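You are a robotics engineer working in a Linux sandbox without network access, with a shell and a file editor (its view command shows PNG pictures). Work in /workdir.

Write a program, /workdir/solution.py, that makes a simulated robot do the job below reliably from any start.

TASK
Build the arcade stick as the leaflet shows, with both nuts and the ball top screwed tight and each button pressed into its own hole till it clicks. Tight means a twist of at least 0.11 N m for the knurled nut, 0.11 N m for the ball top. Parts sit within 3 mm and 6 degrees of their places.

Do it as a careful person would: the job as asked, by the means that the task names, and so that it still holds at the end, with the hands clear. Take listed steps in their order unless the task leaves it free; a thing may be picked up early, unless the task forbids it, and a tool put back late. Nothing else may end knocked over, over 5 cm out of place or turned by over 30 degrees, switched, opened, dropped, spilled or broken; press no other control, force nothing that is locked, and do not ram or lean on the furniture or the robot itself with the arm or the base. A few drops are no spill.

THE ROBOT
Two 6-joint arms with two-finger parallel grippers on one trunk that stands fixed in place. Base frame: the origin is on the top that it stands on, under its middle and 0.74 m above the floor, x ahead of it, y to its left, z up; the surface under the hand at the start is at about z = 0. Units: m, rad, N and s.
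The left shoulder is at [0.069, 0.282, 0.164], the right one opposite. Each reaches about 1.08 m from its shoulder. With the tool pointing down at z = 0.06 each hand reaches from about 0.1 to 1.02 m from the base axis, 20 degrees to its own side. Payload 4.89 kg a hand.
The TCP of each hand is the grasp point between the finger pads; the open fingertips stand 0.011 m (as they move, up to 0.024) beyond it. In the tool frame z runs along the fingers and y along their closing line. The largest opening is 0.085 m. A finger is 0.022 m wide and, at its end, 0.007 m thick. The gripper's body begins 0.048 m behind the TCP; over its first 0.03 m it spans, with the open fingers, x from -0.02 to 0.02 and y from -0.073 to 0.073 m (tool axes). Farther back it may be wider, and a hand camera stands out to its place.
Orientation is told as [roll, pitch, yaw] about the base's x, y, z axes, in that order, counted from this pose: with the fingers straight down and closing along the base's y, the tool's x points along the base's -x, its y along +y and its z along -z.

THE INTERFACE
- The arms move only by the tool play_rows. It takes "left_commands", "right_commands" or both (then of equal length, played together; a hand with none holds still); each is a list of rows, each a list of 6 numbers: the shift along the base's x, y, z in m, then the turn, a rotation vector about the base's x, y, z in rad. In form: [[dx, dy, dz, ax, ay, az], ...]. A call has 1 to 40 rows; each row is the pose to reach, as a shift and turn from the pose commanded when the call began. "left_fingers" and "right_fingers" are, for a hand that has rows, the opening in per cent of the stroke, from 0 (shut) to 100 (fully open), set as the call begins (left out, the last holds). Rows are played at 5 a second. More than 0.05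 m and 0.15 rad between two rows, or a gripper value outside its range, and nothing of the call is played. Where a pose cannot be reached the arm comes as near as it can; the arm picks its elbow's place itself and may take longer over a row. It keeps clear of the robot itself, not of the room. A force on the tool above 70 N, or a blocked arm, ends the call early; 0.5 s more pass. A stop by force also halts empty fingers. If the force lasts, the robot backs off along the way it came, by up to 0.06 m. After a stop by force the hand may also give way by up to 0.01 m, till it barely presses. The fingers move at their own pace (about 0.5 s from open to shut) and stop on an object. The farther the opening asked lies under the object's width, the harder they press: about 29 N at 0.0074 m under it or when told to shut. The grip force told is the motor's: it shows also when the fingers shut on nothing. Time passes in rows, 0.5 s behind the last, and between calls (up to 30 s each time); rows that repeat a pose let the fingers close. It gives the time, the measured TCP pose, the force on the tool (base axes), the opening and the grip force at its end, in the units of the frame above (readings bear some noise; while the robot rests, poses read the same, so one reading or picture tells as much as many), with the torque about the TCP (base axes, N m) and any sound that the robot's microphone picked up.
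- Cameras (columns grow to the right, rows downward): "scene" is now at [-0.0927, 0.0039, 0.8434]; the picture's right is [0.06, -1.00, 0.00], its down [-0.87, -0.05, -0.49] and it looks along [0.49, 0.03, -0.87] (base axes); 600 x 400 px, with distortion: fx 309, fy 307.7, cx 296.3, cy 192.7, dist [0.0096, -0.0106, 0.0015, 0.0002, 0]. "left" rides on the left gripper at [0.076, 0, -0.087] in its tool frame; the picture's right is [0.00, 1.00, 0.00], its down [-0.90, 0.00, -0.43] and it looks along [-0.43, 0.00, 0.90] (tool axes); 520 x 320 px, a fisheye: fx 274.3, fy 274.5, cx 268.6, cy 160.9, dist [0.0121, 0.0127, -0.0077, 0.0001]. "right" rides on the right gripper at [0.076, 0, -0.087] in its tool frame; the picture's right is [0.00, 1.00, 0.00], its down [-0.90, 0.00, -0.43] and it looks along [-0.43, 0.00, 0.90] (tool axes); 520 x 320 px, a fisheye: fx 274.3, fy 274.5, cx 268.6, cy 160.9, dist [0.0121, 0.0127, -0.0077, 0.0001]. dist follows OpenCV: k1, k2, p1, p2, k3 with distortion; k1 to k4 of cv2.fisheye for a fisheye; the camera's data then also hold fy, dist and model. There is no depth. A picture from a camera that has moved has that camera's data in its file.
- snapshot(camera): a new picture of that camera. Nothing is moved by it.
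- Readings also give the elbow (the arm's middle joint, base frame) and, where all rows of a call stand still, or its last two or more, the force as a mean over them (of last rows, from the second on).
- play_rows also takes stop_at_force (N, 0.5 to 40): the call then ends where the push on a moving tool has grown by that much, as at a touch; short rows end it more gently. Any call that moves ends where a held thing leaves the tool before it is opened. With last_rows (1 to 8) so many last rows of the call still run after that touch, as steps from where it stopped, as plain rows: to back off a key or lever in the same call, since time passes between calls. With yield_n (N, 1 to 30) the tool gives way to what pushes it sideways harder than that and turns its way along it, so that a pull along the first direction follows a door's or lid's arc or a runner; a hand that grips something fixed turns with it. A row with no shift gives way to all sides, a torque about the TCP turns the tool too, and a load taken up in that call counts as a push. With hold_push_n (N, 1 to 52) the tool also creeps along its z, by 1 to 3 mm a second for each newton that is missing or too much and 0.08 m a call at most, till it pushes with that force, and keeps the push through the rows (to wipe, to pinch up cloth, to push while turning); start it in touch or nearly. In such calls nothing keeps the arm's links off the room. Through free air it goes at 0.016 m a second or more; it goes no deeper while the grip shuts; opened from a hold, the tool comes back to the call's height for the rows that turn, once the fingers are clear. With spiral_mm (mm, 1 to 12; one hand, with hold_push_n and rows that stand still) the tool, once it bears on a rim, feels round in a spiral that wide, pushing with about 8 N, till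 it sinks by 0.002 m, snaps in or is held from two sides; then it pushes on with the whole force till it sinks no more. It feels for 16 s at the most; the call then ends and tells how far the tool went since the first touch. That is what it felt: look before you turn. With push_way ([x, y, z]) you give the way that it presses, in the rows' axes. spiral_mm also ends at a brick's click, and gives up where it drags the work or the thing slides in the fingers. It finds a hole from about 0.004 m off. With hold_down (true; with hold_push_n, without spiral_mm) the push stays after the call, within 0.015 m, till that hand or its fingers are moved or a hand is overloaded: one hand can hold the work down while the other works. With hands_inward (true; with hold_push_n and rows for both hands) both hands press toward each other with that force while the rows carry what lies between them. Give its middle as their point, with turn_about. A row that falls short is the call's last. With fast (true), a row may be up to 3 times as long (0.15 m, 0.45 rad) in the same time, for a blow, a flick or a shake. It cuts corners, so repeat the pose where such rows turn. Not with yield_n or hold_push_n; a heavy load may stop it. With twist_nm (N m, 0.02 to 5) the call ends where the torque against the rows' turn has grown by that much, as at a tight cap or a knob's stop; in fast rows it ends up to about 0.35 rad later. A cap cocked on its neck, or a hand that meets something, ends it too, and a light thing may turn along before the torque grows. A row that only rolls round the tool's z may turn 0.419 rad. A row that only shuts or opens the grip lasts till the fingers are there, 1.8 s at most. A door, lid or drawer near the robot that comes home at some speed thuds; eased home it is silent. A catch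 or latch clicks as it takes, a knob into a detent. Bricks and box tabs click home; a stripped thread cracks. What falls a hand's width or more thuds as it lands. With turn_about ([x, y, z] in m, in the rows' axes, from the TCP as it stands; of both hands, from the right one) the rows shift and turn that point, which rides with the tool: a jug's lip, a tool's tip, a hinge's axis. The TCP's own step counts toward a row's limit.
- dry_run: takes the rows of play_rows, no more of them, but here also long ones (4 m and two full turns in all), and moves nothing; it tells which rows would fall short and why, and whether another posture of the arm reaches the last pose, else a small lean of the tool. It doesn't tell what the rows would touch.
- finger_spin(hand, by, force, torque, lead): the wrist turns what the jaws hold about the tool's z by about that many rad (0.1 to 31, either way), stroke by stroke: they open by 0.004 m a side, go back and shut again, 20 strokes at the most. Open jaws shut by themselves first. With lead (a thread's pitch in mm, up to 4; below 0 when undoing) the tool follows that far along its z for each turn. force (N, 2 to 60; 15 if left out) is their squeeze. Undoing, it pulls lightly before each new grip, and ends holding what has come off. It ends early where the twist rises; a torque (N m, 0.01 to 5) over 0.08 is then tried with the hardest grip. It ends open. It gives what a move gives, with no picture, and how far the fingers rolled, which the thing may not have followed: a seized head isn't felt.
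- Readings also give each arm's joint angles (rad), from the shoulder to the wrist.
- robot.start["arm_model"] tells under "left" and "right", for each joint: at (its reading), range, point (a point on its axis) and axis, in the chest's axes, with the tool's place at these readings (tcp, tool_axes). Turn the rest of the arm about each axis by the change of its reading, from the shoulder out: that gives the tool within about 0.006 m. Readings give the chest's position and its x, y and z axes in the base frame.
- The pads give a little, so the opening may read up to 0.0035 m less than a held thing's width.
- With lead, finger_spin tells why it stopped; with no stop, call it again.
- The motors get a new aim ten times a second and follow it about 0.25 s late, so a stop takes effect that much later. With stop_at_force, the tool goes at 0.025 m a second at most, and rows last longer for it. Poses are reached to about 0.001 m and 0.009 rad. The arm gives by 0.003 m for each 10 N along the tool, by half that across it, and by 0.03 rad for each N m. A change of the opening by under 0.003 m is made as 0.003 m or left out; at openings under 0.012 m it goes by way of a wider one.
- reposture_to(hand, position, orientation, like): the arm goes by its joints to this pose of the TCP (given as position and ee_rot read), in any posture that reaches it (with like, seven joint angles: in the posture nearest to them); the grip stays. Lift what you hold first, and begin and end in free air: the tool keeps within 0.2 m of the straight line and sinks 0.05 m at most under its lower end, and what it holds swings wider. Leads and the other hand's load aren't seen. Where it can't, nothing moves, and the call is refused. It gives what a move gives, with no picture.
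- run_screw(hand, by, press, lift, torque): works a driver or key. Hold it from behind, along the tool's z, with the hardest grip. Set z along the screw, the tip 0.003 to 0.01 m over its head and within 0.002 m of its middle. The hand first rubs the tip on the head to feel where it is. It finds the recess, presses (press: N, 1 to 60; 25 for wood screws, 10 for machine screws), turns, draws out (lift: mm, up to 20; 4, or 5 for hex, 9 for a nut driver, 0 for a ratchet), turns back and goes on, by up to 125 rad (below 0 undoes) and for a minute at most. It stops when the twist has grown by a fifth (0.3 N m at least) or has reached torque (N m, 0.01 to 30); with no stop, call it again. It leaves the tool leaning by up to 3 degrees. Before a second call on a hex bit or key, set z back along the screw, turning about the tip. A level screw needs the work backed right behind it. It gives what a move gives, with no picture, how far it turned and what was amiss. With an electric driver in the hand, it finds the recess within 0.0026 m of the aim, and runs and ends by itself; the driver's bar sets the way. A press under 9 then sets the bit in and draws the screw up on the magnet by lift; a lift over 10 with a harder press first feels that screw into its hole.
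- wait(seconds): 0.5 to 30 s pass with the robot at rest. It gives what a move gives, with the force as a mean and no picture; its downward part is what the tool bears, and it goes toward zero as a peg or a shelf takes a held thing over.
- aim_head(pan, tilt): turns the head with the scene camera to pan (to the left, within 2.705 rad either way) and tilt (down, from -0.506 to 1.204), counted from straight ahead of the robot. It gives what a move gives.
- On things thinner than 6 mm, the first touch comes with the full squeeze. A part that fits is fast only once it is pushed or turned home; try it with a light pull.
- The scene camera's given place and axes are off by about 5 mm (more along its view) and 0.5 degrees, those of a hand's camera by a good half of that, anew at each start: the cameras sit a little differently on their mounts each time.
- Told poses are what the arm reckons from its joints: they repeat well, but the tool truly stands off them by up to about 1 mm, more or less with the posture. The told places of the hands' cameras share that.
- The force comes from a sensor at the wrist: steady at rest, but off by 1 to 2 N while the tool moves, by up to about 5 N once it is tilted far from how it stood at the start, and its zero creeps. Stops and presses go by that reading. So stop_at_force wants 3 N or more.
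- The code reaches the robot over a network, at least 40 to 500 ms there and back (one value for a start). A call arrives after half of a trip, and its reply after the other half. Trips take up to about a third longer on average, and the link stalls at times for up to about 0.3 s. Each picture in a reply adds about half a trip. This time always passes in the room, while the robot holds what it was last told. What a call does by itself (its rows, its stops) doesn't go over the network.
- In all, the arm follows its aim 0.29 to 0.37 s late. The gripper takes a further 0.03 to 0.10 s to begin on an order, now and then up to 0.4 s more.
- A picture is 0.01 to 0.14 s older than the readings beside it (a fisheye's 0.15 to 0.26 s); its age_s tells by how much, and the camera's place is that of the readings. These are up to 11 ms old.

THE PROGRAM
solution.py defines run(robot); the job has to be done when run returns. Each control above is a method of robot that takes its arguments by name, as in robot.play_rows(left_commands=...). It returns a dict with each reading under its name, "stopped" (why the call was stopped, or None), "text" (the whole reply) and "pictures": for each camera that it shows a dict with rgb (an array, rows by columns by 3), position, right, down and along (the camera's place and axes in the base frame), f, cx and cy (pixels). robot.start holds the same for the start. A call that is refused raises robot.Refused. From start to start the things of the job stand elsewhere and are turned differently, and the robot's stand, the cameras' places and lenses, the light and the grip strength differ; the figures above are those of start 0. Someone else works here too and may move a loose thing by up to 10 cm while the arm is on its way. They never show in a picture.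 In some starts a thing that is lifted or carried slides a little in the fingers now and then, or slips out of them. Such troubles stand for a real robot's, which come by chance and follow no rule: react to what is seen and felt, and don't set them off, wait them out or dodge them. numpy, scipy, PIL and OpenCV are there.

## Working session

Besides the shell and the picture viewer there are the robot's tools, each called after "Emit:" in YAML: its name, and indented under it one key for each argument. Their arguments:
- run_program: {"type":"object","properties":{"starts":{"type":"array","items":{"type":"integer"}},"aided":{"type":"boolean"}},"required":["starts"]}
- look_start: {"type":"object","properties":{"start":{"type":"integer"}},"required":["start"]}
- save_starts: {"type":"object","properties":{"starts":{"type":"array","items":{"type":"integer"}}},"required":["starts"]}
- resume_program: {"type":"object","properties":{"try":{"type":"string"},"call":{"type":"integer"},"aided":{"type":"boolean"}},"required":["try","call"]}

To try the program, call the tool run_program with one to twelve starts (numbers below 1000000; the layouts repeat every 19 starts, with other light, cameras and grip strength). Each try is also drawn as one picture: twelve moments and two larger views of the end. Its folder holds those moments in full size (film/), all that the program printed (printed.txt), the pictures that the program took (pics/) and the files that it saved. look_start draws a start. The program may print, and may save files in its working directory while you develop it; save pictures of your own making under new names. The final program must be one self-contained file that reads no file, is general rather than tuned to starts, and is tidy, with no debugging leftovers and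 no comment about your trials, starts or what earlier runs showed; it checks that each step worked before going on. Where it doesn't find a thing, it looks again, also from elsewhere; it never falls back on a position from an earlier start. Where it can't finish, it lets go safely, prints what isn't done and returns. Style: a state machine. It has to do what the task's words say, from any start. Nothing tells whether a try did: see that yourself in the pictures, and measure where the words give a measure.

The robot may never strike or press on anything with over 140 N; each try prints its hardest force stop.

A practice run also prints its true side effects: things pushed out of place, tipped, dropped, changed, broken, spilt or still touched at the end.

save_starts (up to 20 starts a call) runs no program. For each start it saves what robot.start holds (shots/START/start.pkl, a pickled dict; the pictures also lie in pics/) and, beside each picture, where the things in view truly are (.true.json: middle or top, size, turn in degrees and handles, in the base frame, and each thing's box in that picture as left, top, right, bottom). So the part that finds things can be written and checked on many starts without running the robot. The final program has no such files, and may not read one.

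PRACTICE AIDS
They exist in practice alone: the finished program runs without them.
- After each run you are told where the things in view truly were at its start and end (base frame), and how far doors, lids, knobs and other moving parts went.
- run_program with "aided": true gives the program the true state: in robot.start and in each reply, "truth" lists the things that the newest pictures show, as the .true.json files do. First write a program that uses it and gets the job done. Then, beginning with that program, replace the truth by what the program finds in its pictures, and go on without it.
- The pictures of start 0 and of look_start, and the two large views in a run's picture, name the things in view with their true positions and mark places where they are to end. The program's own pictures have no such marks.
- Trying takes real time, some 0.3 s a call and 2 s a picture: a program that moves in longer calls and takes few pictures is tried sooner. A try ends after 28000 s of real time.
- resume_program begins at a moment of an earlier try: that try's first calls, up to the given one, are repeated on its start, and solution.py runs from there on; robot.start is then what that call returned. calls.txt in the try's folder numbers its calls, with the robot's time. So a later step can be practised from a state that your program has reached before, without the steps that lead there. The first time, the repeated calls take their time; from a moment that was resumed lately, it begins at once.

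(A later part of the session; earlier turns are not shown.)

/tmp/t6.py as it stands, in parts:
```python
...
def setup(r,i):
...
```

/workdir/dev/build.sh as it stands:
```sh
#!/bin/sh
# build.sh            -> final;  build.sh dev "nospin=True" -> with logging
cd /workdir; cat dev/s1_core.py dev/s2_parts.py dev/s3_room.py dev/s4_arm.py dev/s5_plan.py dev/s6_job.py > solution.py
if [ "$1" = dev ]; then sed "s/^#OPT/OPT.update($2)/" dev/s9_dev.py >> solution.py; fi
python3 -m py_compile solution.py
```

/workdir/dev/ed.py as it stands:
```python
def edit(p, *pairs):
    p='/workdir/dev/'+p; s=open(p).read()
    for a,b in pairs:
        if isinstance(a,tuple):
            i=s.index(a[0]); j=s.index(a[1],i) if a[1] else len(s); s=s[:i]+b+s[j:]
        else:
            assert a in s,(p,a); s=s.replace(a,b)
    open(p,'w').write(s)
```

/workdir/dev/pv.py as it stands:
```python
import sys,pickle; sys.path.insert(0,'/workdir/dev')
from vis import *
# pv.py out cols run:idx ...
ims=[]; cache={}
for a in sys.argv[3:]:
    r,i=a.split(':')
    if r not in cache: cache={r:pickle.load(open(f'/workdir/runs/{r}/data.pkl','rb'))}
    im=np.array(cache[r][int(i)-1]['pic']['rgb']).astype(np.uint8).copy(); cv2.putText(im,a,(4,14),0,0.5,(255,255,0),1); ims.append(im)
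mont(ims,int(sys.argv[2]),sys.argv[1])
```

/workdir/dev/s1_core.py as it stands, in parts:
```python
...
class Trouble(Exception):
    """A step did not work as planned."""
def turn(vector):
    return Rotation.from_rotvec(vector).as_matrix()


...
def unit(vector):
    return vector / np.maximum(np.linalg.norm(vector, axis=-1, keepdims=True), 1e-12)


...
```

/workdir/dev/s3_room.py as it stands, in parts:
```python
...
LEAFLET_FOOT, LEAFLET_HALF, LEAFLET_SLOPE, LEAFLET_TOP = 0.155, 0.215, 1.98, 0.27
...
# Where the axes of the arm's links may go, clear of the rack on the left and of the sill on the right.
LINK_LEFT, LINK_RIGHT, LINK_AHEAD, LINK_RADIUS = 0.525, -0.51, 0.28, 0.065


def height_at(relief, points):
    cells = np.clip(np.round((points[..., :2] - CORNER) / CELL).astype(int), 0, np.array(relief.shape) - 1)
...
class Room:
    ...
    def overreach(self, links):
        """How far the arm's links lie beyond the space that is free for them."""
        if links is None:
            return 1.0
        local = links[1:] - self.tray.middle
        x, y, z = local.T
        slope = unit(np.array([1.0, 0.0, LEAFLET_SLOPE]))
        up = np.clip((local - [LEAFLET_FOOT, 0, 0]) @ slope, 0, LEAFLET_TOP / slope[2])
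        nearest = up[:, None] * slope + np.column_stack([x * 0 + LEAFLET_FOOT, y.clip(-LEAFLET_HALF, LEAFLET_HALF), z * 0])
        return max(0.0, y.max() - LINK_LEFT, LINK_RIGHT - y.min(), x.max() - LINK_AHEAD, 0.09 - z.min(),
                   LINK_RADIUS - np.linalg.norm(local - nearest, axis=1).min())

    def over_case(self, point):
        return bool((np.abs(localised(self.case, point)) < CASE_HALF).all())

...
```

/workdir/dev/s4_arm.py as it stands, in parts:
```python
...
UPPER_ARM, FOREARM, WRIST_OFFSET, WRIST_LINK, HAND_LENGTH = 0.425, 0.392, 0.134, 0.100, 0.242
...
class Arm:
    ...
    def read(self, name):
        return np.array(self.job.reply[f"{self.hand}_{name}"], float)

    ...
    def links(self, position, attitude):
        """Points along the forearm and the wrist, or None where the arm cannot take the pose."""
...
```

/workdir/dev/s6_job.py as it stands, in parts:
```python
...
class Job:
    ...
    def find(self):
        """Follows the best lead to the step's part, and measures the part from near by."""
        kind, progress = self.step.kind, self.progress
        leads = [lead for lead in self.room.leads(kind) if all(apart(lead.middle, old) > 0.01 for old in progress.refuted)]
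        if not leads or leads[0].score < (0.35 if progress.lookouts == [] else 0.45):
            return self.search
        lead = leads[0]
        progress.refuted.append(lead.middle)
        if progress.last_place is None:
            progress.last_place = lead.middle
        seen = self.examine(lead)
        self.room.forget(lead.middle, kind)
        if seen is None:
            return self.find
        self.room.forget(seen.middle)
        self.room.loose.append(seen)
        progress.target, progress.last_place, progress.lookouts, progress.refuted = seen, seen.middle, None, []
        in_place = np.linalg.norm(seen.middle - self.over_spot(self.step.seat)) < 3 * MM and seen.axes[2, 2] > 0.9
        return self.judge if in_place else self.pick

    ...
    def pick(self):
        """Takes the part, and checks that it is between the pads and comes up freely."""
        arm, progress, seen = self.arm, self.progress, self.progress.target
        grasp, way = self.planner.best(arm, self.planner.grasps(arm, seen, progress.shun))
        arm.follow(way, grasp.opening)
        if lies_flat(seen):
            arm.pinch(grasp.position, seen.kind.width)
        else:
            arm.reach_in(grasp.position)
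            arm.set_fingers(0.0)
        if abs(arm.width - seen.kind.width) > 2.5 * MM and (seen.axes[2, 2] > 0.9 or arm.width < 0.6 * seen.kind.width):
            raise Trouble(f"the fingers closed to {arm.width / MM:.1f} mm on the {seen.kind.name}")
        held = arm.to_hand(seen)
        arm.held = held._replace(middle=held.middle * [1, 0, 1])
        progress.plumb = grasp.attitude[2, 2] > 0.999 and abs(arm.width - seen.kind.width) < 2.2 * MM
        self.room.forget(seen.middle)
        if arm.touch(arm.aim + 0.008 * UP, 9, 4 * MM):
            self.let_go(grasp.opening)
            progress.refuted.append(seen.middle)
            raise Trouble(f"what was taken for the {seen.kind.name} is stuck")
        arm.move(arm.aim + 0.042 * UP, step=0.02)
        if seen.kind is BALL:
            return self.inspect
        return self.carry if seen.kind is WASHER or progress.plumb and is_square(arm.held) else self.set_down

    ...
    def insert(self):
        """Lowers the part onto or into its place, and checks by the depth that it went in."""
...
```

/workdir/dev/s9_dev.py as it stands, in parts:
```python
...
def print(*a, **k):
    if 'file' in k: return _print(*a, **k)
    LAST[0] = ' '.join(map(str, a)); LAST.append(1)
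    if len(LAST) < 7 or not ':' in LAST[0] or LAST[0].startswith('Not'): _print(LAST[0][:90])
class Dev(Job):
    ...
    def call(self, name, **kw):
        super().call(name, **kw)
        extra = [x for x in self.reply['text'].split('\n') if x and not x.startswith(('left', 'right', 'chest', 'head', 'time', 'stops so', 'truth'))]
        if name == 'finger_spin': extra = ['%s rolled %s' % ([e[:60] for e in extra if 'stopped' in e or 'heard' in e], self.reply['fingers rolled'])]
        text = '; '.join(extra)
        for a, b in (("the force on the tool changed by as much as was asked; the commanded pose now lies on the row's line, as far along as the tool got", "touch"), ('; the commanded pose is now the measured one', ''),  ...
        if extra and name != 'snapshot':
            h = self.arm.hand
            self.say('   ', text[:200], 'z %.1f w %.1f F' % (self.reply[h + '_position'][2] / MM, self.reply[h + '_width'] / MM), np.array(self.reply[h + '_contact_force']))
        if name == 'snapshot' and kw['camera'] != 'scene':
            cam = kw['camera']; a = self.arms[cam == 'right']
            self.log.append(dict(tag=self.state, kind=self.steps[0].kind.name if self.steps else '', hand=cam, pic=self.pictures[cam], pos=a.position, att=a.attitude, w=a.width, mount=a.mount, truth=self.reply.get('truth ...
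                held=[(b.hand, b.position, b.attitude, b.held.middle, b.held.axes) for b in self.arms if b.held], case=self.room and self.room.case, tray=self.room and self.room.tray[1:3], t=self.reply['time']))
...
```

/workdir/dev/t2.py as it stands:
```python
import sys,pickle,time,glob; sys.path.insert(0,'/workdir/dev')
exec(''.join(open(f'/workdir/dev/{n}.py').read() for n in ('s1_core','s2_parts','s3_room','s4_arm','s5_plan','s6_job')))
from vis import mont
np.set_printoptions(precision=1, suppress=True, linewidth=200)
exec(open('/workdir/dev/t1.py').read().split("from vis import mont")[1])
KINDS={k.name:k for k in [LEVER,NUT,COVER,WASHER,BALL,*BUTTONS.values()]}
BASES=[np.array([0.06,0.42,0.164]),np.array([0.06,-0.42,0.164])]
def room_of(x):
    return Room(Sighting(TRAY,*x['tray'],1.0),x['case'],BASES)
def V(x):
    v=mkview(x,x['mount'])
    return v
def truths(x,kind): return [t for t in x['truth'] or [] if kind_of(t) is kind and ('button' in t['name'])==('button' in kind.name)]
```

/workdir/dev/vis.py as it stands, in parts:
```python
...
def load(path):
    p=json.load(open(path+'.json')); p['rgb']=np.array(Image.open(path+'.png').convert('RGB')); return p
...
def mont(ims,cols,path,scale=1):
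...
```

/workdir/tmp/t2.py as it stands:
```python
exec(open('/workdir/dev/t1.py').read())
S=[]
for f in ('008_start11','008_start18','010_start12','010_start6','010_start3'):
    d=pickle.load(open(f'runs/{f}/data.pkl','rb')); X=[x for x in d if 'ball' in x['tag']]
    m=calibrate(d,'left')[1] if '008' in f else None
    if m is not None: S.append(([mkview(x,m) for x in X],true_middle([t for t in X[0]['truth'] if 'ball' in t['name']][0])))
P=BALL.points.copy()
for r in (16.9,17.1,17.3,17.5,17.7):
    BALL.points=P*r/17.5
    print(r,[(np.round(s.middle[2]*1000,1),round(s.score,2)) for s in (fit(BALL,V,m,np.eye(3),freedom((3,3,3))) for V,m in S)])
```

```bash
cd /workdir; for f in runs/02[1-6]*/log.txt; do n=$(grep -n -m1 "hardest press" $f | cut -c1-140); [ -n "$n" ] && echo $f $n; done; grep -h "blocked" runs/02[1-6]*/log.txt | grep -v TROUBLE | cut -c1-220; echo; grep -n -v "hardest press" runs/026_start15/log.txt | grep -v "row " | tail -42 | head -30 | cut -c1-170
```

```text
runs/026_start15/log.txt 101: the right forearm leant on something, up to 87 N; hardest press of base, trunk or arm so far: 41 N; row 15 (right hand): the arm was
runs/026_start4/log.txt 117: the right forearm leant on something, up to 62 N; hardest press of base, trunk or arm so far: 50 N; row 7 (right hand): the arm was
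    the right forearm leant on something, up to 30 N; row 13 (right hand): the arm was blocked z 87.0 w 33.3 F [-2.5  0.3  0.3]
    the right forearm leant on something, up to 87 N; hardest press of base, trunk or arm so far: 41 N; row 15 (right hand): the arm was blocked (forearm on something outside) z 87.6 w 38.1 F [-1.7  1.5 -0.2]
    the right forearm leant on something, up to 22 N; row 20 (right hand): the arm was blocked z 60.7 w 33.3 F [ 0.6 -0.8 -1.5]
    the right forearm leant on something, up to 62 N; hardest press of base, trunk or arm so far: 50 N; row 7 (right hand): the arm was blocked (forearm on something outside) z 80.7 w 33.3 F [ 1.5 -0.6 -1.2]
    the right forearm leant on something, up to 32 N; row 13 (right hand): the arm was blocked (forearm on something outside) z 54.4 w 32.6 F [1.4 0.9 1.1]

64:428 t705 p87 c3 find ball top [295.2 181.6  22.1] ax [-81 -12  57] s0.91
65:434 t718 p87 c0 pick w 33.9 tilt 0 held [  0.3   0.  -14.8]
66:448 t743 p91 c0 inspect True ball top [  0.3   0.  -14.8] ax [-77 -13  62] s0.91
67:455 t759 p92 c1 set_down at [292.5 181.6  22.3] tilt 51
68:465 t769 p95 c4 find ball top [292.2 181.5  21.9] ax [  0   0 100] s0.87
69:471 t782 p95 c1 pick w 34.7 tilt 0 held [  0.5  -0.  -13.4]
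70:481 t798 p97 c0 inspect True ball top [  0.5  -0.  -13.4] ax [ -2   1 100] s0.87
71:    heard: thud z 183.8 w 46.1 F [-0.3 -0.6  0.9]
72:486 t805 p97 c0 carry TROUBLE  TEST DROP at [374.7 -12.4 206.1]
73:501 t830 p101 c1 verify missing
74:501 t830 p101 c0 missing TROUBLE  the ball top is not in its place
75:518 p104 refuted ball top [ 187.7 -329.6   15.2] ax [  0   0 100] s0.51
76:533 t867 p108 c4 find ball top [374.9 -31.3  69.5] ax [  0   0 100] s0.91
77:539 t881 p108 c1 pick w 34.4 tilt 0 held [  0.    0.  -13.6]
78:549 t899 p110 c0 inspect True ball top [  0.    0.  -13.6] ax [ -2   0 100] s0.91
79:552 t904 p111 c0 carry w 34.4 dx -0.6 ball top [ -0.5  -0.  -13.6] ax [ -2   0 100] s0.66
81:555 t908 p111 c0 insert z 123.8
82:560 t914 p112 c0 verify judge ball top [361.2  13.2 109.9] ax [  0   0 100] s0.92 off [ 0.  -0.5  6.7] turned 37
83:572 t930 p115 c5 find red button [ 189. -330.   13.] ax [  0   0 100] s0.67
84:580 t946 p115 c1 pick w 33.3 tilt 30 held [  4.    0.  -26.6]
86:587 t960 p116 c2 set_down at [ 399.5 -308.5   18.4] tilt 30
87:597 t969 p119 c4 find red button [ 399.3 -308.7   18.2] ax [  0   0 100] s0.80
88:603 t983 p119 c2 pick w 32.8 tilt 0 held [  0.3   0.  -27.5]
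89:608 t989 p119 c0 carry TROUBLE  TEST DROP at [ 387.7 -178.1  109.9]
90:623 t1014 p123 c0 verify missing
91:623 t1014 p123 c0 missing TROUBLE  the red button is not in its place
92:637 t1033 p127 c4 find red button [ 389.5 -199.    18.2] ax [  0   0 100] s0.72
94:640 t1042 p127 c1 pick TROUBLE  something is in the right hand's way
95:651 t1054 p130 c4 find red button [ 389.5 -199.2   18.2] ax [  0   0 100] s0.70
97:654 t1060 p130 c1 pick TROUBLE  something is in the right hand's way
```

```bash
cd /workdir; for s in 11 15 4 7; do echo == $s; grep -v "^    hardest press" runs/026_start$s/log.txt | grep -B4 -A2 "leant on" | cut -c1-175; done; grep -c "leant" runs/0[12]*/log.txt | grep -v ":0"
```

```text
== 11
723 t1147 p142 c0 verify missing
723 t1147 p142 c0 missing TROUBLE  the red button is not in its place
737 t1165 p146 c5 find red button [ 448.6 -174.    20.5] ax [ 53 -83  16] s0.63
743 t1181 p146 c0 pick w 33.3 tilt 17 held [  7.2  -0.  -23.4]
    the right forearm leant on something, up to 30 N; row 13 (right hand): the arm was blocked z 87.0 w 33.3 F [-2.5  0.3  0.3]
747 t1190 p146 c1 set_down TROUBLE  the right arm stopped short (stopped in row 13 (right hand): the arm was blocked; the commanded pose is now t
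    row 7 (right hand): touch z 37.1 w 33.3 F [-2.   0.9  2.3]
== 15
654 t1060 p130 c1 pick TROUBLE  something is in the right hand's way
667 t1079 p133 c5 find red button [ 389.4 -199.3   18.2] ax [  0   0 100] s0.83
    row 21 (right hand): touch z 50.6 w 43.2 F [ 0.2 -0.8  1.3]
670 t1088 p133 c1 pick TROUBLE  something is in the right hand's way
    the right forearm leant on something, up to 87 N; hardest press of base, trunk or arm so far: 41 N; row 15 (right hand): the arm was blocked (forearm on something outside)
    the right forearm leant on something, up to 20 N; hardest press of base, trunk or arm so far: 41 N z 100.9 w 38.1 F [-1.5  1.4 -1.1]
676 t1100 p133 c1 find TROUBLE  the right arm stopped short (stopped in row 15 (right hand): the arm was blocked (forearm on something outsid
776 t1236 p165 c0 search TROUBLE  the red button is nowhere to be seen
== 4
    row 10 (right hand): touch z 28.6 w 33.3 F [ 1.9  1.1 -0.7]
789 t1543 p155 c2 set_down at [ 350.8 -386.8   23.3] tilt 63
799 t1558 p158 c5 find red button [ 349.1 -374.9   20.6] ax [-20 -97  16] s0.75
805 t1576 p158 c0 pick w 33.3 tilt 17 held [  6.7   0.  -22.9]
    the right forearm leant on something, up to 22 N; row 20 (right hand): the arm was blocked z 60.7 w 33.3 F [ 0.6 -0.8 -1.5]
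808 t1583 p158 c1 set_down TROUBLE  the right arm stopped short (stopped in row 20 (right hand): the arm was blocked; the commanded pose is now t
    the right forearm leant on something, up to 62 N; hardest press of base, trunk or arm so far: 50 N; row 7 (right hand): the arm was blocked (forearm on something outside) 
    the right forearm leant on something, up to 7 N; hardest press of base, trunk or arm so far: 50 N z 58.4 w 33.3 F [ 2.  -0.3 -1.2]
813 t1596 p159 c2 set_down TROUBLE  something is in the right hand's way
821 t1616 p160 c2 set_down at [ 313.7 -396.5   19.9] tilt 64
== 7
    row 7 (right hand): the held thing left the tool z 65.2 w 0.0 F [1.1 0.5 0.8]
722 t1339 p147 c1 set_down TROUBLE  the right arm stopped short (stopped in row 7 (right hand): the held thing left the tool; the commanded pose 
736 t1360 p151 c5 find red button [ 312.6 -303.3   18.2] ax [   0    0 -100] s0.63
742 t1376 p151 c1 pick w 32.6 tilt 0 held [ -0.1  -0.  -12. ]
    the right forearm leant on something, up to 32 N; row 13 (right hand): the arm was blocked (forearm on something outside) z 54.4 w 32.6 F [1.4 0.9 1.1]
    the right forearm leant on something, up to 11 N z 63.6 w 32.6 F [1.3 0.9 0.4]
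745 t1383 p151 c1 set_down TROUBLE  the right arm stopped short (stopped in row 13 (right hand): the arm was blocked (forearm on something outsid
    row 12 (right hand): touch z 27.6 w 32.6 F [2.2 1.1 1.3]
runs/012_start13/log.txt:9
runs/015_start7/log.txt:1
runs/024_start8/log.txt:2
runs/026_start11/log.txt:1
runs/026_start15/log.txt:2
runs/026_start4/log.txt:3
runs/026_start7/log.txt:2
```

```bash
cd /workdir; cat > solution.py <<'E'
def run(robot):
    s = robot.start
    print('\n'.join(l for l in s['text'].split('\n') if l.startswith(('right', 'stop', 'the ', 'time'))))
    robot.snapshot(camera='scene')
    robot.aim_head(pan=-0.7, tilt=0.9)
    robot.snapshot(camera='scene')
E
sed -n 744,748p runs/026_start11/calls.txt; sed -n 671,677p runs/026_start15/calls.txt;  sed -n 805,811p runs/026_start4/calls.txt; sed -n 742,746p runs/026_start7/calls.txt; grep -v "^    hardest press" runs/024_start8/log.txt | grep -B3 -A2 "leant on" | cut -c1-175
```

```text
744 1181.9 s dry_run
745 1185.3 s play_rows
746 1188.4 s play_rows
747 1189.6 s play_rows
748 1192.3 s play_rows
671 1090.2 s play_rows
672 1091.7 s dry_run
673 1091.8 s dry_run
674 1095.7 s play_rows
675 1099.2 s play_rows
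676 1100.5 s play_rows
677 1103.0 s play_rows
805 1575.7 s play_rows
806 1577.0 s dry_run
807 1581.7 s play_rows
808 1583.2 s play_rows
809 1585.5 s play_rows
810 1586.8 s dry_run
811 1591.0 s play_rows
742 1376.4 s play_rows
743 1377.7 s dry_run
744 1381.0 s play_rows
745 1382.6 s play_rows
746 1385.6 s play_rows
976 t2031 p185 c2 set_down at [ 280.8 -231.4   22.7] tilt 64
986 t2047 p188 c5 find green button [ 289.8 -238.8   20.6] ax [-89  43  16] s0.75
992 t2064 p188 c0 pick w 32.9 tilt 17 held [  7.5   0.  -23.1]
    the right forearm leant on something, up to 19 N z 72.6 w 32.9 F [0.8 3.  1.3]
    the right forearm leant on something, up to 19 N z 40.9 w 32.9 F [1.2 2.4 1.8]
    row 6 (right hand): touch z 37.8 w 32.9 F [0.8 2.6 2.1]
999 t2084 p189 c2 set_down at [ 287.2 -291.8   20.8] tilt 64
```

Emit:
resume_program:
  try: "026_start15"
  call: 675

```text
start 15: the program ran to its end; ended at 1101 s after 3 calls; force stops 0; side effects: none; picture: runs/027_start15/film.png
truly, at the start (base frame, m): arcade stick case middle [0.37, -0.05, 0.034], turned -90.0 degrees; lever unit middle [0.438, 0.14, 0.041], turned 89.0 degrees; shaft cover middle [0.146, 0.236, 0.015], turned -99.0 degrees; dust washer middle [0.38, 0.25, 0.018], turned -90.0 degrees; knurled nut middle [0.3, 0.135, 0.012], turned -90.0 degrees; knurled nut middle [0.245, 0.297, 0.012], turned 50.0 degrees; ball top middle [0.5, 0.233, 0.022], turned -27.0 degrees; small start button middle [0.448, -0.265, 0.019], turned -90.0 degrees; green arcade button middle [0.496, -0.35, 0.019], turned -169.0 degrees; yellow arcade button middle [0.415, -0.22, 0.019], turned -98.0 degrees; red arcade button middle [0.189, -0.328, 0.014], turned 147.0 degrees; white arcade button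 middle [0.248, -0.379, 0.019], turned -7.0 degrees; blue arcade button middle [0.262, -0.248, 0.019], turned 35.0 degrees; orange arcade button middle [0.332, -0.298, 0.019], turned -114.0 degrees; arcade stick leaflet middle [0.625, -0.05, 0.133], turned -90.0 degrees; microfibre cloth middle [0.453, 0.422, 0.019], its own corners [[0.443, 0.489, 0.001], [0.343, 0.423, 0.01], [0.379, 0.401, 0.049], [0.596, 0.422, 0.001]], 28% lying open
truly, at the end (base frame, m): arcade stick case middle [0.37, -0.05, 0.034], turned -90.0 degrees; lever unit middle [0.361, 0.013, 0.059], turned 90.0 degrees; shaft cover middle [0.361, 0.013, 0.071], turned 39.0 degrees; dust washer middle [0.361, 0.014, 0.057], turned -91.0 degrees; knurled nut middle [0.402, 0.012, 0.067], turned 3.0 degrees; knurled nut middle [0.322, 0.012, 0.067], turned 125.0 degrees; ball top middle [0.361, 0.013, 0.11], turned -84.0 degrees; small start button middle [0.448, -0.265, 0.019], turned -90.0 degrees; green arcade button middle [0.496, -0.35, 0.019], turned -169.0 degrees; yellow arcade button middle [0.416, -0.221, 0.019], turned -99.0 degrees; red arcade button middle [0.389, -0.198, 0.019], turned 158.0 degrees; white arcade button middle [0.248, -0.379, 0.019], turned -7.0 degrees; blue arcade button middle [0.262, -0.248, 0.019], turned 35.0 degrees; orange arcade button middle [0.332, -0.298, 0.019], turned -114.0 degrees; grey job tray middle [0.37, -0.05, 0.011], turned -90.0 degrees; microfibre cloth middle [0.453, 0.422, 0.019], its own corners [[0.443, 0.489, 0.001], [0.343, 0.423, 0.01], [0.379, 0.401, 0.049], [0.596, 0.422, 0.001]], 28% lying open
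time: 1099.2
right_position: [0.4002, -0.263, 0.0877]
right_ee_rot: [0.003, 1.047, -1.395]
right_contact_force: [-1.7, 1.5, -0.2]
right_ft_torque: [-0.16, -0.11, -0.05]
right_width: 0.0381
right_grip_force: 0.0
right_joint angles: [-0.492, 0.098, 0.0, 2.367, 1.644, 0.82, 0.565]
right_elbow: [0.1001, -0.4331, 0.587]
right joints allow a turn about the tool's z of: [2.443, -3.491]
the right forearm leant on something, up to 87 N
stops so far: 1
stopped in row 15 (right hand): the arm was blocked (forearm on something outside); the commanded pose is now the measured one
```

```bash
cd /workdir; ls runs/027_start15/pics runs/027_start15/film; cat > /tmp/c.py <<'E'
import sys; sys.path.insert(0,'/workdir/dev')
from vis import *
import glob
mont([cv2.resize(cv2.imread(f)[:,:,::-1],None,fx=1.3,fy=1.3).copy() for f in sorted(glob.glob('/workdir/runs/027_start15/pics/*scene.png'))[-2:]],2,'/tmp/a.png')
E
python3 /tmp/c.py; cat /tmp/t6.py; python3 - <<'E'
import pickle,numpy as np
np.set_printoptions(precision=4,suppress=True)
s=pickle.load(open('/workdir/shots/15/start.pkl','rb'))
m=s['arm_model']['right']
for k,v in m.items(): print(k,np.array(v))
E
```

```text
runs/027_start15/film:
00_0s.png
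01_40s.png
02_90s.png
03_129s.png
04_181s.png
05_289s.png
06_400s.png
07_619s.png
08_728s.png
09_853s.png
10_1052s.png
11_1101s.png

runs/027_start15/pics:
735_scene.json
735_scene.png
737_scene.json
737_scene.png
exec(open('/workdir/dev/t2.py').read())
import types
def setup(r,i):
    d=pickle.load(open(f'runs/{r}/data.pkl','rb')); x=d[i]
    st=pickle.load(open(f'shots/{int(r.split("start")[1])%19}/start.pkl','rb'))
    job=types.SimpleNamespace(reply=st)
    arms=[Arm(job,h) for h in HANDS]
    for a in arms: a.can=lambda *a,**k: True
    room=Room(Sighting(TRAY,*x['tray'],1.0),x['case'],[a.shoulder for a in arms]); P=Planner(room,arms)
    for a in arms: a.aim,a.aim_attitude=P.home(a),np.eye(3)
    return d,room,arms,P
if __name__=='__main__':
    d,room,arms,P=setup('013_start18',58)
    s=Sighting(COVER,np.array([.2745,.1433,.0204]),np.eye(3),1.0)
    G=sorted(P.grasps(arms[0],s),key=lambda g:g.cost)
    for g in G[:5]: print(g.cost,g.position/MM,math.degrees(angle_between(g.attitude[:,2],UP)),P.allows(arms[0],g.position,g.attitude,APPROACH))
    print(arms[0].shoulder)
    for z in (0.03,0.05,0.07,0.09,0.11): print(z,P.intrusion(arms[0],at_height(s.middle,z),np.eye(3)))
    for i in (52,53,54): room.notice(V(d[i]),list(KINDS.values())[2:])
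    for l in room.loose: print(l.kind.name,l.middle/MM,l.axes[:,2],l.score)
at [0.1805 0.0171 0.     1.6692 1.687  1.5694 0.1801]
range [[-2.9671  2.9671]
 [-1.6581  1.9548]
 [ 0.      0.    ]
 [ 0.0349  2.8623]
 [-1.1519  4.7648]
 [-2.9671  2.9671]
 [-3.0543  3.0543]]
point [[ 0.06   -0.42    0.    ]
 [ 0.0352 -0.2842  0.    ]
 [ 0.0352 -0.2842  0.    ]
 [ 0.0659 -0.4118  0.425 ]
 [ 0.4489 -0.3419  0.3798]
 [ 0.4261 -0.217   0.3798]
 [ 0.5245 -0.1989  0.2799]]
axis [[ 0.      0.      1.    ]
 [-0.1795  0.9838  0.    ]
 [ 0.      0.      0.    ]
 [-0.1795  0.9838  0.    ]
 [ 0.1795 -0.9838  0.    ]
 [-0.9838 -0.1795 -0.0006]
 [ 0.0004  0.0016 -1.    ]]
slides [False False False False False False False]
tcp [ 0.5246 -0.1986  0.1378]
tool_axes [[-1.     -0.0004 -0.0004]
 [-0.0004  1.      0.0016]
 [ 0.0004  0.0016 -1.    ]]
```

View /tmp/a.png

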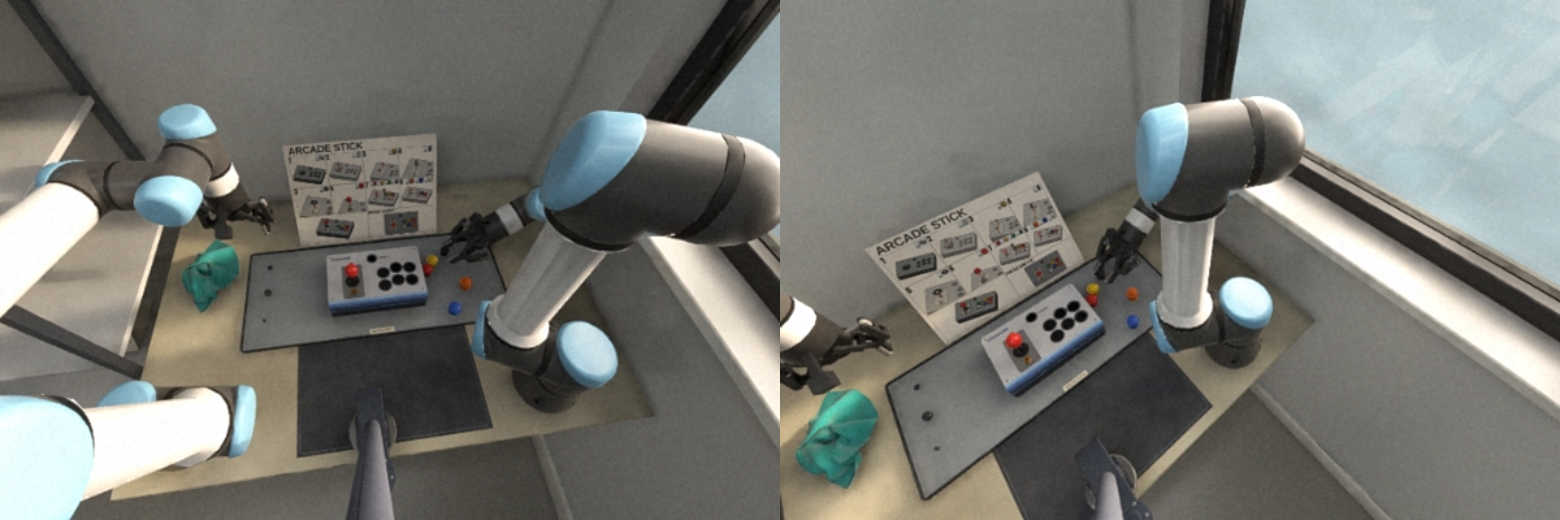

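```bash
cd /workdir; cat > /tmp/fk.py <<'E'
__name__='x'
exec(open('/tmp/t6.py').read())
np.set_printoptions(precision=3,suppress=True)
def fk(st,h,q):
    m=st['arm_model'][h]; R=np.eye(3); t=np.zeros(3); pts=[]
    for p,a,q0,qq in zip(np.array(m['point']),np.array(m['axis']),m['at'],q):
        pts.append(R@p+t); r=turn(a*(qq-q0)); t=t+R@(p-r@p); R=R@r
    pts.append(R@np.array(m['tcp'])+t)
    return np.array(pts)+st['chest position']
E
cat > /tmp/q.py <<'E'
exec(open('/tmp/fk.py').read())
d,room,arms,P=setup('026_start15',130)
st=pickle.load(open('shots/15/start.pkl','rb'))
print(fk(st,'right',[-0.492, 0.098, 0.0, 2.367, 1.644, 0.82, 0.565]))
att=Rotation.from_euler('xyz',[0.003, 1.047, -1.395]).as_matrix()
L=arms[1].links(np.array([0.4002, -0.263, 0.0877]),att); print(L, room.tray.middle, room.overreach(L))
E
python3 /tmp/q.py
```

```text
[[ 0.06  -0.42   0.164]
 [ 0.125 -0.298  0.164]
 [ 0.125 -0.298  0.164]
 [ 0.1   -0.433  0.587]
 [ 0.316 -0.549  0.281]
 [ 0.376 -0.437  0.281]
 [ 0.421 -0.384  0.158]
 [ 0.4   -0.263  0.088]]
[[ 0.096 -0.439  0.587]
 [ 0.15  -0.468  0.511]
 [ 0.204 -0.497  0.434]
 [ 0.258 -0.526  0.358]
 [ 0.313 -0.555  0.282]
 [ 0.344 -0.496  0.282]
 [ 0.376 -0.437  0.282]
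 [ 0.436 -0.469  0.209]
 [ 0.427 -0.418  0.179]] [ 0.369 -0.05   0.   ] 0.0
```

```bash
cd /workdir; cat > solution.py <<'E'
def run(robot):
    s = robot.start
    print('\n'.join(l for l in s['text'].split('\n') if l.startswith(('right_p', 'right_ee', 'right_j', 'the '))))
E
cat > /tmp/q.py <<'E'
exec(open('/tmp/fk.py').read())
import glob
rows=[]
for r in sorted(glob.glob('runs/02[346]_start*')):
    r=r[5:]
    d,room,arms,P=setup(r,10)
    for i,o in enumerate(d):
        a=arms[o['hand']=='right']; L=a.links(o['pos'],o['att'])
        if L is None: continue
        loc=L-o['tray'][0]
        if o['hand']=='right':
            dist=np.hypot(loc[:,1]+0.563,loc[:,2]-loc[:,2].clip(.25,.29)); k=dist.argmin()
            rows.append((round(dist[k],3),r,i+1,o['tag'],k,loc[k],round(math.atan2(*(L[4]-a.shoulder)[1::-1]),2)))
rows.sort(key=lambda r:r[0])
for r in rows[:25]: print(*r)
print(np.percentile([r[0] for r in rows],[1,2,5,10]))
E
python3 /tmp/q.py
```

```text
0.056 023_start3818 132 find 7 [-0.04  -0.508  0.302] -1.18
0.057 024_start8 189 set_down 4 [ 0.145 -0.506  0.269] -0.33
0.058 026_start18 208 find 7 [-0.038 -0.506  0.299] -1.17
0.059 024_start15 273 set_down 4 [-0.22  -0.507  0.233] -0.99
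0.064 026_start15 172 find 4 [-0.168 -0.499  0.252] -0.75
0.067 026_start15 173 find 4 [-0.114 -0.496  0.261] -0.57
0.07 024_start4 150 set_down 4 [-0.253 -0.493  0.246] -1.25
0.07 024_start4 211 set_down 4 [ 0.179 -0.493  0.255] -0.34
0.072 026_start18 105 set_down 4 [-0.128 -0.491  0.241] -0.91
0.073 024_start15 245 set_down 4 [ 0.186 -0.49   0.29 ] -0.24
0.075 026_start7 181 find 4 [-0.231 -0.493  0.318] -0.76
0.076 024_start11 223 set_down 4 [-0.118 -0.487  0.285] -0.34
0.076 026_start7 196 set_down 4 [ 0.138 -0.487  0.256] -0.15
0.077 024_start4 209 find 8 [-0.082 -0.486  0.295] -1.12
0.078 026_start13 162 set_down 4 [ 0.017 -0.485  0.263] -0.34
0.078 026_start15 167 find 4 [-0.125 -0.494  0.325] -0.59
0.079 023_start3803 112 set_down 4 [ 0.183 -0.484  0.255] -0.23
0.079 024_start8 112 set_down 4 [ 0.093 -0.484  0.26 ] -0.32
0.079 026_start18 106 set_down 4 [-0.153 -0.485  0.24 ] -0.99
0.079 026_start4 242 find 8 [-0.075 -0.485  0.292] -1.09
0.08 024_start4 205 find 8 [-0.073 -0.483  0.292] -1.09
0.08 026_start13 153 find 4 [-0.075 -0.488  0.318] -0.47
0.082 023_start3810 136 find 8 [-0.073 -0.481  0.292] -0.97
0.083 023_start21 97 find 4 [-0.103 -0.501  0.345] -0.47
0.083 024_start4 154 set_down 4 [-0.246 -0.48   0.252] -1.19
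[0.083 0.096 0.126 0.148]
```

Emit:
resume_program:
  try: "026_start7"
  call: 744

```text
start 7: the program ran to its end; ended at 1381 s after 0 calls; force stops 0; side effects: st red is still touched; picture: runs/028_start7/film.png
truly, at the start (base frame, m): arcade stick case middle [0.37, 0.0, 0.034], turned -90.0 degrees; lever unit middle [0.469, 0.218, 0.041], turned 176.0 degrees; shaft cover middle [0.262, 0.296, 0.02], turned 123.0 degrees; dust washer middle [0.38, 0.3, 0.018], turned -90.0 degrees; knurled nut middle [0.164, 0.196, 0.007], turned -105.0 degrees; knurled nut middle [0.309, 0.224, 0.012], turned -76.0 degrees; ball top middle [0.478, 0.341, 0.021], turned 23.0 degrees; small start button middle [0.485, -0.19, 0.019], turned -114.0 degrees; green arcade button middle [0.343, -0.34, 0.019], turned -84.0 degrees; yellow arcade button middle [0.498, -0.099, 0.019], turned 0.0 degrees; red arcade button middle [0.269, -0.247, 0.019], turned -169.0 degrees; white arcade button middle [0.204, -0.385, 0.014], turned 67.0 degrees; blue arcade button middle [0.295, -0.185, 0.019], turned -90.0 degrees; orange arcade button middle [0.415, -0.282, 0.019], turned -39.0 degrees; arcade stick leaflet middle [0.625, 0.0, 0.133], turned -90.0 degrees; grey job tray middle [0.37, 0.0, 0.011], turned -90.0 degrees
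truly, at the end (base frame, m): arcade stick case middle [0.37, 0.0, 0.034], turned -90.0 degrees; lever unit middle [0.361, 0.062, 0.059], turned 90.0 degrees; shaft cover middle [0.361, 0.062, 0.071], turned 105.0 degrees; dust washer middle [0.361, 0.061, 0.057], turned -24.0 degrees; knurled nut middle [0.401, 0.063, 0.067], turned -43.0 degrees; knurled nut middle [0.322, 0.062, 0.067], turned -41.0 degrees; ball top middle [0.361, 0.062, 0.11], turned -22.0 degrees; small start button middle [0.485, -0.19, 0.019], turned -114.0 degrees; green arcade button middle [0.343, -0.34, 0.019], turned -84.0 degrees; yellow arcade button middle [0.498, -0.099, 0.019], turned 0.0 degrees; red arcade button middle [0.318, -0.276, 0.05], turned -140.0 degrees; white arcade button middle [0.204, -0.385, 0.014], turned 67.0 degrees; blue arcade button middle [0.295, -0.185, 0.019], turned -90.0 degrees; orange arcade button middle [0.415, -0.282, 0.019], turned -38.0 degrees; microfibre cloth middle [0.453, 0.472, 0.019], its own corners [[0.443, 0.539, 0.001], [0.343, 0.473, 0.01], [0.379, 0.451, 0.049], [0.596, 0.472, 0.001]], 28% lying open; grey job tray middle [0.37, 0.0, 0.011], turned -90.0 degrees
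right_position: [0.327, -0.2808, 0.0547]
right_ee_rot: [0.01, 1.068, -0.511]
right_joint angles: [-0.227, 0.333, 0.0, 2.14, 1.426, 1.312, 0.14]
the right forearm leant on something, up to 32 N
```

```bash
cd /workdir; cat > /tmp/q.py <<'E'
exec(open('/tmp/fk.py').read())
d,room,arms,P=setup('026_start7',130)
att=Rotation.from_euler('xyz',[0.01, 1.068, -0.511]).as_matrix()
L=arms[1].links(np.array([0.327, -0.2808, 0.0547]),att); print(L-room.tray.middle)
for r,i in (('023_start3818',132),('026_start18',208),('024_start15',273),('026_start15',172),('024_start8',189)):
    d,room,arms,P=setup(r,i-1); o=d[i-1]; print(r,o['pos'],o['att'][:,2]); print((arms[1].links(o['pos'],o['att'])-room.tray.middle)[4:])
E
python3 /tmp/q.py
```

```text
[[-0.174 -0.451  0.566]
 [-0.115 -0.465  0.489]
 [-0.055 -0.478  0.412]
 [ 0.004 -0.492  0.335]
 [ 0.063 -0.506  0.258]
 [ 0.078 -0.44   0.258]
 [ 0.093 -0.375  0.258]
 [ 0.142 -0.386  0.171]
 [ 0.096 -0.36   0.142]]
023_start3818 [ 0.178 -0.548  0.092] [ 0.434 -0.247  0.866]
[[-0.199 -0.476  0.343]
 [-0.137 -0.45   0.343]
 [-0.075 -0.424  0.343]
 [-0.04  -0.508  0.302]
 [-0.066 -0.493  0.25 ]]
026_start18 [ 0.178 -0.546  0.089] [ 0.435 -0.25   0.865]
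[[-0.197 -0.474  0.341]
 [-0.135 -0.448  0.341]
 [-0.073 -0.422  0.341]
 [-0.038 -0.506  0.299]
 [-0.064 -0.491  0.247]]
024_start15 [ 0.411 -0.357  0.059] [-0.448 -0.778  0.441]
[[-0.22  -0.507  0.233]
 [-0.164 -0.47   0.233]
 [-0.108 -0.433  0.233]
 [-0.068 -0.495  0.165]
 [-0.041 -0.448  0.139]]
026_start15 [ 0.339 -0.286  0.055] [ 0.    -0.866  0.5  ]
[[-0.168 -0.499  0.252]
 [-0.123 -0.45   0.252]
 [-0.077 -0.401  0.252]
 [-0.03  -0.445  0.176]
 [-0.03  -0.393  0.146]]
024_start8 [ 0.362 -0.335  0.073] [ 0.775 -0.449  0.445]
[[ 0.145 -0.506  0.269]
 [ 0.166 -0.442  0.269]
 [ 0.188 -0.379  0.269]
 [ 0.23  -0.393  0.18 ]
 [ 0.184 -0.366  0.154]]
```

```bash
cd /workdir; grep -v "row " runs/026_start13/log.txt | awk '$1>=300 && $1<=580' | cut -c1-130; grep -v "row " runs/026_start18/log.txt | awk '$1>=1225 && $1<=1460' | cut -c1-130; python3 dev/pv.py /tmp/a.png 3 026_start13:70 026_start13:78 026_start13:100 026_start18:217 026_start18:238 026_start15:127
```

```text
313 p64 refuted shaft cover [481.4 157.1  11.3] ax [   0 -100    0] s0.57
332 t580 p70 c9 find shaft cover [461.1 248.9  17.8] ax [-42   3  91] s0.42
336 t591 p70 c0 pick TROUBLE  the fingers closed to 0.0 mm on the shaft cover
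350 t612 p74 c6 find shaft cover [461.2 248.8  18. ] ax [-41  -1  91] s0.41
354 t622 p74 c0 pick TROUBLE  the fingers closed to 0.0 mm on the shaft cover
368 t642 p78 c7 find shaft cover [461.2 248.8  17.7] ax [ 40   1 -92] s0.39
373 t656 p78 c0 pick TROUBLE  the shaft cover left the fingers
390 t681 p82 c6 find shaft cover [460.9 248.8  18.3] ax [-41  -1  91] s0.39
394 t692 p82 c0 pick TROUBLE  the fingers closed to 0.0 mm on the shaft cover
408 t712 p86 c6 find shaft cover [461.1 248.7  17.7] ax [-41  -1  91] s0.41
412 t723 p86 c0 pick TROUBLE  the fingers closed to 0.0 mm on the shaft cover
426 t744 p90 c7 find shaft cover [461.  248.9  18.3] ax [ 40   1 -92] s0.42
430 t756 p90 c0 pick TROUBLE  the fingers closed to 4.8 mm on the shaft cover
432 t762 p90 c0 recover TROUBLE  the left arm stopped short
446 t783 p94 c8 find shaft cover [460.8 249.1  17.9] ax [-40   0  92] s0.39
450 t795 p94 c0 pick TROUBLE  the fingers closed to 0.0 mm on the shaft cover
466 t820 p98 c8 find shaft cover [460.9 249.   18.2] ax [-40   0  92] s0.40
470 t831 p98 c0 pick TROUBLE  the fingers closed to 0.0 mm on the shaft cover
478 t844 p100 c9 find shaft cover [518.7  48.2  11.3] ax [  -2 -100    0] s0.43
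482 t858 p100 c0 pick TROUBLE  the fingers closed to 0.0 mm on the shaft cover
483 t861 p100 c0 recover TROUBLE  the left arm stopped short
506 t898 p107 c8 find shaft cover [460.5 248.9  18.6] ax [ 42   1 -91] s0.41
512 t913 p107 c0 pick TROUBLE  what was taken for the shaft cover is stuck
529 p112 refuted shaft cover [630.1 369.8   6.1] ax [  0 100   0] s0.57
539 t955 p115 c10 find shaft cover [324.7  84.1  10.8] ax [ 42  90 -12] s0.69
545 t973 p115 c0 pick w 12.4 tilt 30 held [ -0.4   0.  -23.9]
553 t994 p116 c3 set_down at [331.9 181.   19.7] tilt 64
563 t1008 p119 c8 find shaft cover [331.2 180.6  20.4] ax [  0   0 100] s0.81
569 t1024 p119 c1 pick w 12.8 tilt 0 held [  0.4  -0.  -26.1]
572 t1027 p120 c0 carry w 12.8 dx 0.4 shaft cover [  0.8  -0.  -26.1] ax [  0   0 100] s0.37
577 t1039 p120 c0 insert z 97.0
1227 t1959 p212 c0 carry TROUBLE  TEST DROP at [ 289.4 -122.4  113.1]
1230 t1962 p213 c0 verify judge
1230 t1962 p213 c0 judge reach_button
1235 t1971 p213 c0 press 
1235 t1971 p213 c0 missing TROUBLE  the white button is not in its place
1249 t1991 p217 c8 find white button [ 293.2 -120.9   61.5] ax [-64 -27 -71] s0.77
1252 t2001 p217 c0 pick TROUBLE  something is in the right hand's way
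1263 t2015 p220 c7 find white button [ 292.7 -120.8   61.5] ax [-65 -27 -71] s0.58
1266 t2025 p220 c0 pick TROUBLE  something is in the right hand's way
1279 t2044 p223 c6 find white button [ 293.3 -120.8   62.2] ax [-65 -27 -71] s0.69
1282 t2053 p223 c0 pick TROUBLE  something is in the right hand's way
1293 t2067 p226 c6 find white button [ 293.4 -120.8   61.8] ax [-65 -26 -71] s0.70
1293 t2067 p226 c0 pick TROUBLE  no way for the right arm
1303 t2079 p229 c4 find white button [ 293.  -120.9   62. ] ax [-65 -29 -71] s0.76
1306 t2088 p229 c0 pick TROUBLE  something is in the right hand's way
1317 t2100 p232 c5 find white button [ 292.8 -120.8   61.6] ax [-65 -27 -71] s0.63
1320 t2109 p232 c0 pick TROUBLE  something is in the right hand's way
1331 t2122 p235 c5 find white button [ 293.3 -120.9   61.9] ax [-63 -30 -71] s0.69
1334 t2131 p235 c0 pick TROUBLE  something is in the right hand's way
1347 t2150 p238 c6 find white button [ 292.2 -121.4   63. ] ax [-66 -27 -71] s0.59
1353 t2164 p238 c0 pick TROUBLE  what was taken for the white button is stuck
1385 p248 refuted white button [ 266.1 -186.3   70.9] ax [-97 -17  16] s0.46
1395 p251 refuted white button [ 309.1 -218.8   70.8] ax [ 0 99 16] s0.46
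1424 t2252 p259 c3 find white button [ 192.1 -437.    11.6] ax [ 91   1 -42] s0.31
1427 t2261 p259 c0 pick TROUBLE  something is in the right hand's way
```

View /tmp/a.png

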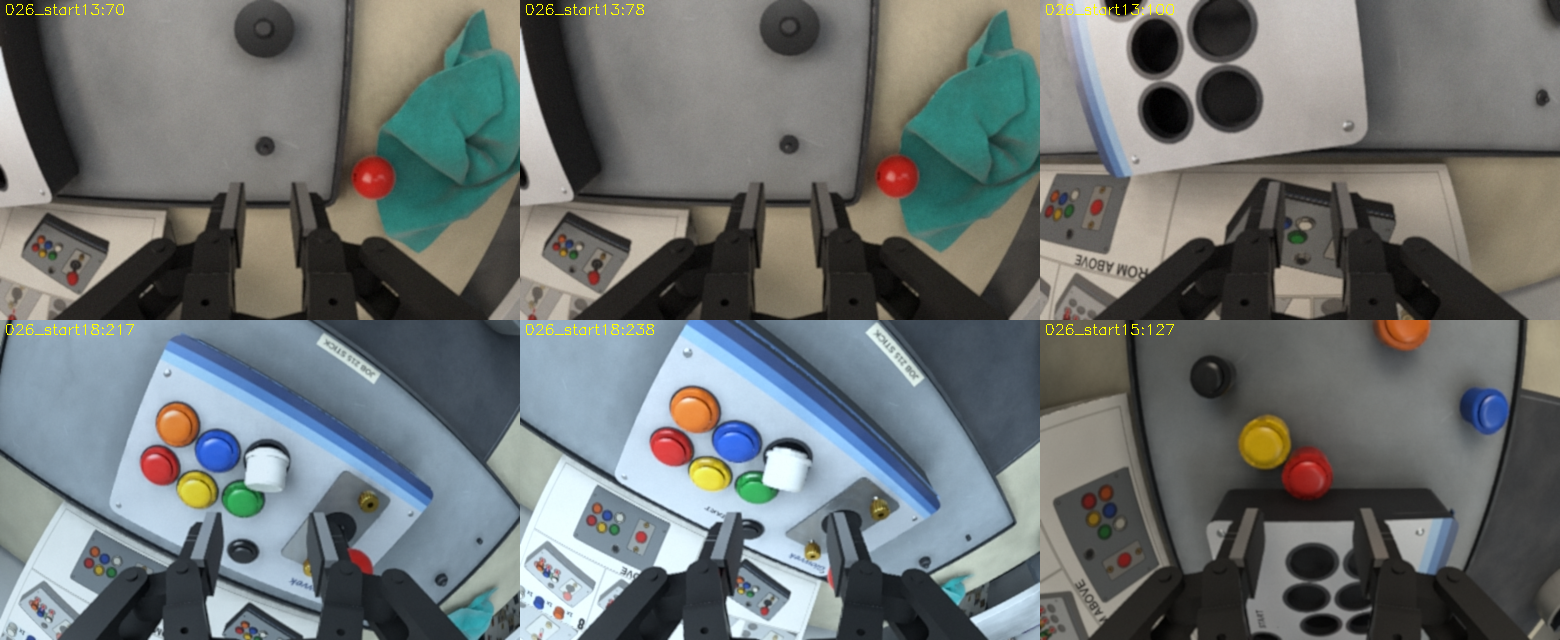

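```bash
cd /workdir/dev; python3 - <<'E'
from ed import edit
edit('s3_room.py',
("LINK_LEFT, LINK_RIGHT, LINK_AHEAD, LINK_RADIUS = 0.525, -0.51, 0.28, 0.065\n",
"""LINK_LEFT, LINK_RIGHT, LINK_AHEAD, LINK_RADIUS = 0.525, -0.51, 0.28, 0.065
# The sill's front face, and how far the forearm's end, which is thicker than the links, keeps from it.
SILL_FRONT, SILL_HEIGHTS, SILL_GAP = -0.563, (0.25, 0.29), 0.08
"""),
(("        local = links[1:] - self.tray.middle","    def over_case"),'''        local = links[1:] - self.tray.middle
        x, y, z = local.T
        slope = unit(np.array([1.0, 0.0, LEAFLET_SLOPE]))
        up = np.clip((local - [LEAFLET_FOOT, 0, 0]) @ slope, 0, LEAFLET_TOP / slope[2])
        on_leaflet = up[:, None] * slope + local.clip([LEAFLET_FOOT, -LEAFLET_HALF, 0], [LEAFLET_FOOT, LEAFLET_HALF, 0])
        from_sill = math.hypot(y[3] - SILL_FRONT, z[3] - np.clip(z[3], *SILL_HEIGHTS))
        return max(0.0, y.max() - LINK_LEFT, LINK_RIGHT - y.min(), x.max() - LINK_AHEAD, 0.09 - z.min(),
                   LINK_RADIUS - np.linalg.norm(local - on_leaflet, axis=1).min(), SILL_GAP - from_sill)

'''))
edit('s6_job.py',
("        progress.target, progress.last_place, progress.lookouts, progress.refuted = seen, seen.middle, None, []\n",
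"        progress.refuted.pop()\n        progress.target, progress.last_place, progress.lookouts = seen, seen.middle, None\n"),
("""            raise Trouble(f"the fingers closed to""","""            if seen.score < 0.5:
                progress.refuted.append(seen.middle)
            raise Trouble(f"the fingers closed to"""),
("""            progress.refuted.append(seen.middle)
            raise Trouble(f"what was taken""","""            if seen.score < 0.5:
                progress.refuted.append(seen.middle)
            raise Trouble(f"what was taken"""),
)
edit('s9_dev.py',("('left', 'right', 'chest', 'head', 'time', 'stops so', 'truth')","('left', 'right', 'chest', 'head', 'time', 'stops so', 'truth', 'hardest')"))
E
cd /workdir; grep -h -B1 "is stuck" runs/02[346]*/log.txt | grep find | cut -c1-120
```

```text
(no output)
```

```bash
cd /workdir; for f in runs/02[346]*/log.txt; do grep -v "^   " $f | grep -B1 "is stuck" | grep find | cut -c1-120; done
```

```text
482 t749 p106 c8 find shaft cover [350.1  21.9  61.6] ax [-91 -42   0] s0.81
185 t371 p42 c7 find knurled nut [271.3  11.2  66.9] ax [-6 11 99] s0.62
256 t394 p53 c9 find knurled nut [321.9  62.2  66.8] ax [  3   1 100] s0.63
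506 t898 p107 c8 find shaft cover [460.5 248.9  18.6] ax [ 42   1 -91] s0.41
1347 t2150 p238 c6 find white button [ 292.2 -121.4   63. ] ax [-66 -27 -71] s0.59
242 t451 p52 c10 find knurled nut [322.   61.6  67. ] ax [-6 10 99] s0.59
```

```bash
cd /workdir/dev; python3 - <<'E'
from ed import edit
edit('s6_job.py',
("""            if seen.score < 0.5:
                progress.refuted.append(seen.middle)
            raise Trouble(f"what was taken""","""            progress.refuted.append(seen.middle)
            raise Trouble(f"what was taken"""))
E
cd /workdir; dev/build.sh; awk 'length>120 {print FILENAME": "FNR": "length}' dev/s[1-6]*.py; python3 -m pyflakes solution.py 2>&1 | head; python3 - <<'E'
import ast,re,collections
src=open('/workdir/solution.py').read(); t=ast.parse(src)
names=set()
for n in ast.walk(t):
    if isinstance(n,(ast.FunctionDef,ast.ClassDef)): names.add(n.name)
    if isinstance(n,ast.Name) and isinstance(n.ctx,ast.Store): names.add(n.id)
    if isinstance(n,ast.Attribute) and isinstance(n.ctx,ast.Store): names.add(n.attr)
    if isinstance(n,ast.arg): names.add(n.arg)
c=collections.Counter(re.findall(r'\w+',src))
print([n for n in names if c[n]<2])
# unused locals/args
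for f in ast.walk(t):
    if isinstance(f,ast.FunctionDef):
        st={n.id for n in ast.walk(f) if isinstance(n,ast.Name) and isinstance(n.ctx,ast.Store)}|{a.arg for a in f.args.args}
        ld={n.id for n in ast.walk(f) if isinstance(n,ast.Name) and isinstance(n.ctx,ast.Load)}
        u=st-ld-{'_','self'}
        if u: print(f.name,u)
E
```

```text
dev/s2_parts.py: 188: 122
dev/s3_room.py: 149: 148
dev/s3_room.py: 150: 131
dev/s4_arm.py: 74: 122
dev/s5_plan.py: 70: 121
dev/s5_plan.py: 154: 122
dev/s5_plan.py: 159: 127
dev/s6_job.py: 225: 121
dev/s6_job.py: 244: 123
dev/s6_job.py: 296: 123
dev/s6_job.py: 408: 121
dev/s6_job.py: 540: 124
dev/s6_job.py: 589: 122
python3.13: No module named pyflakes
[]
rest {'axis'}
```

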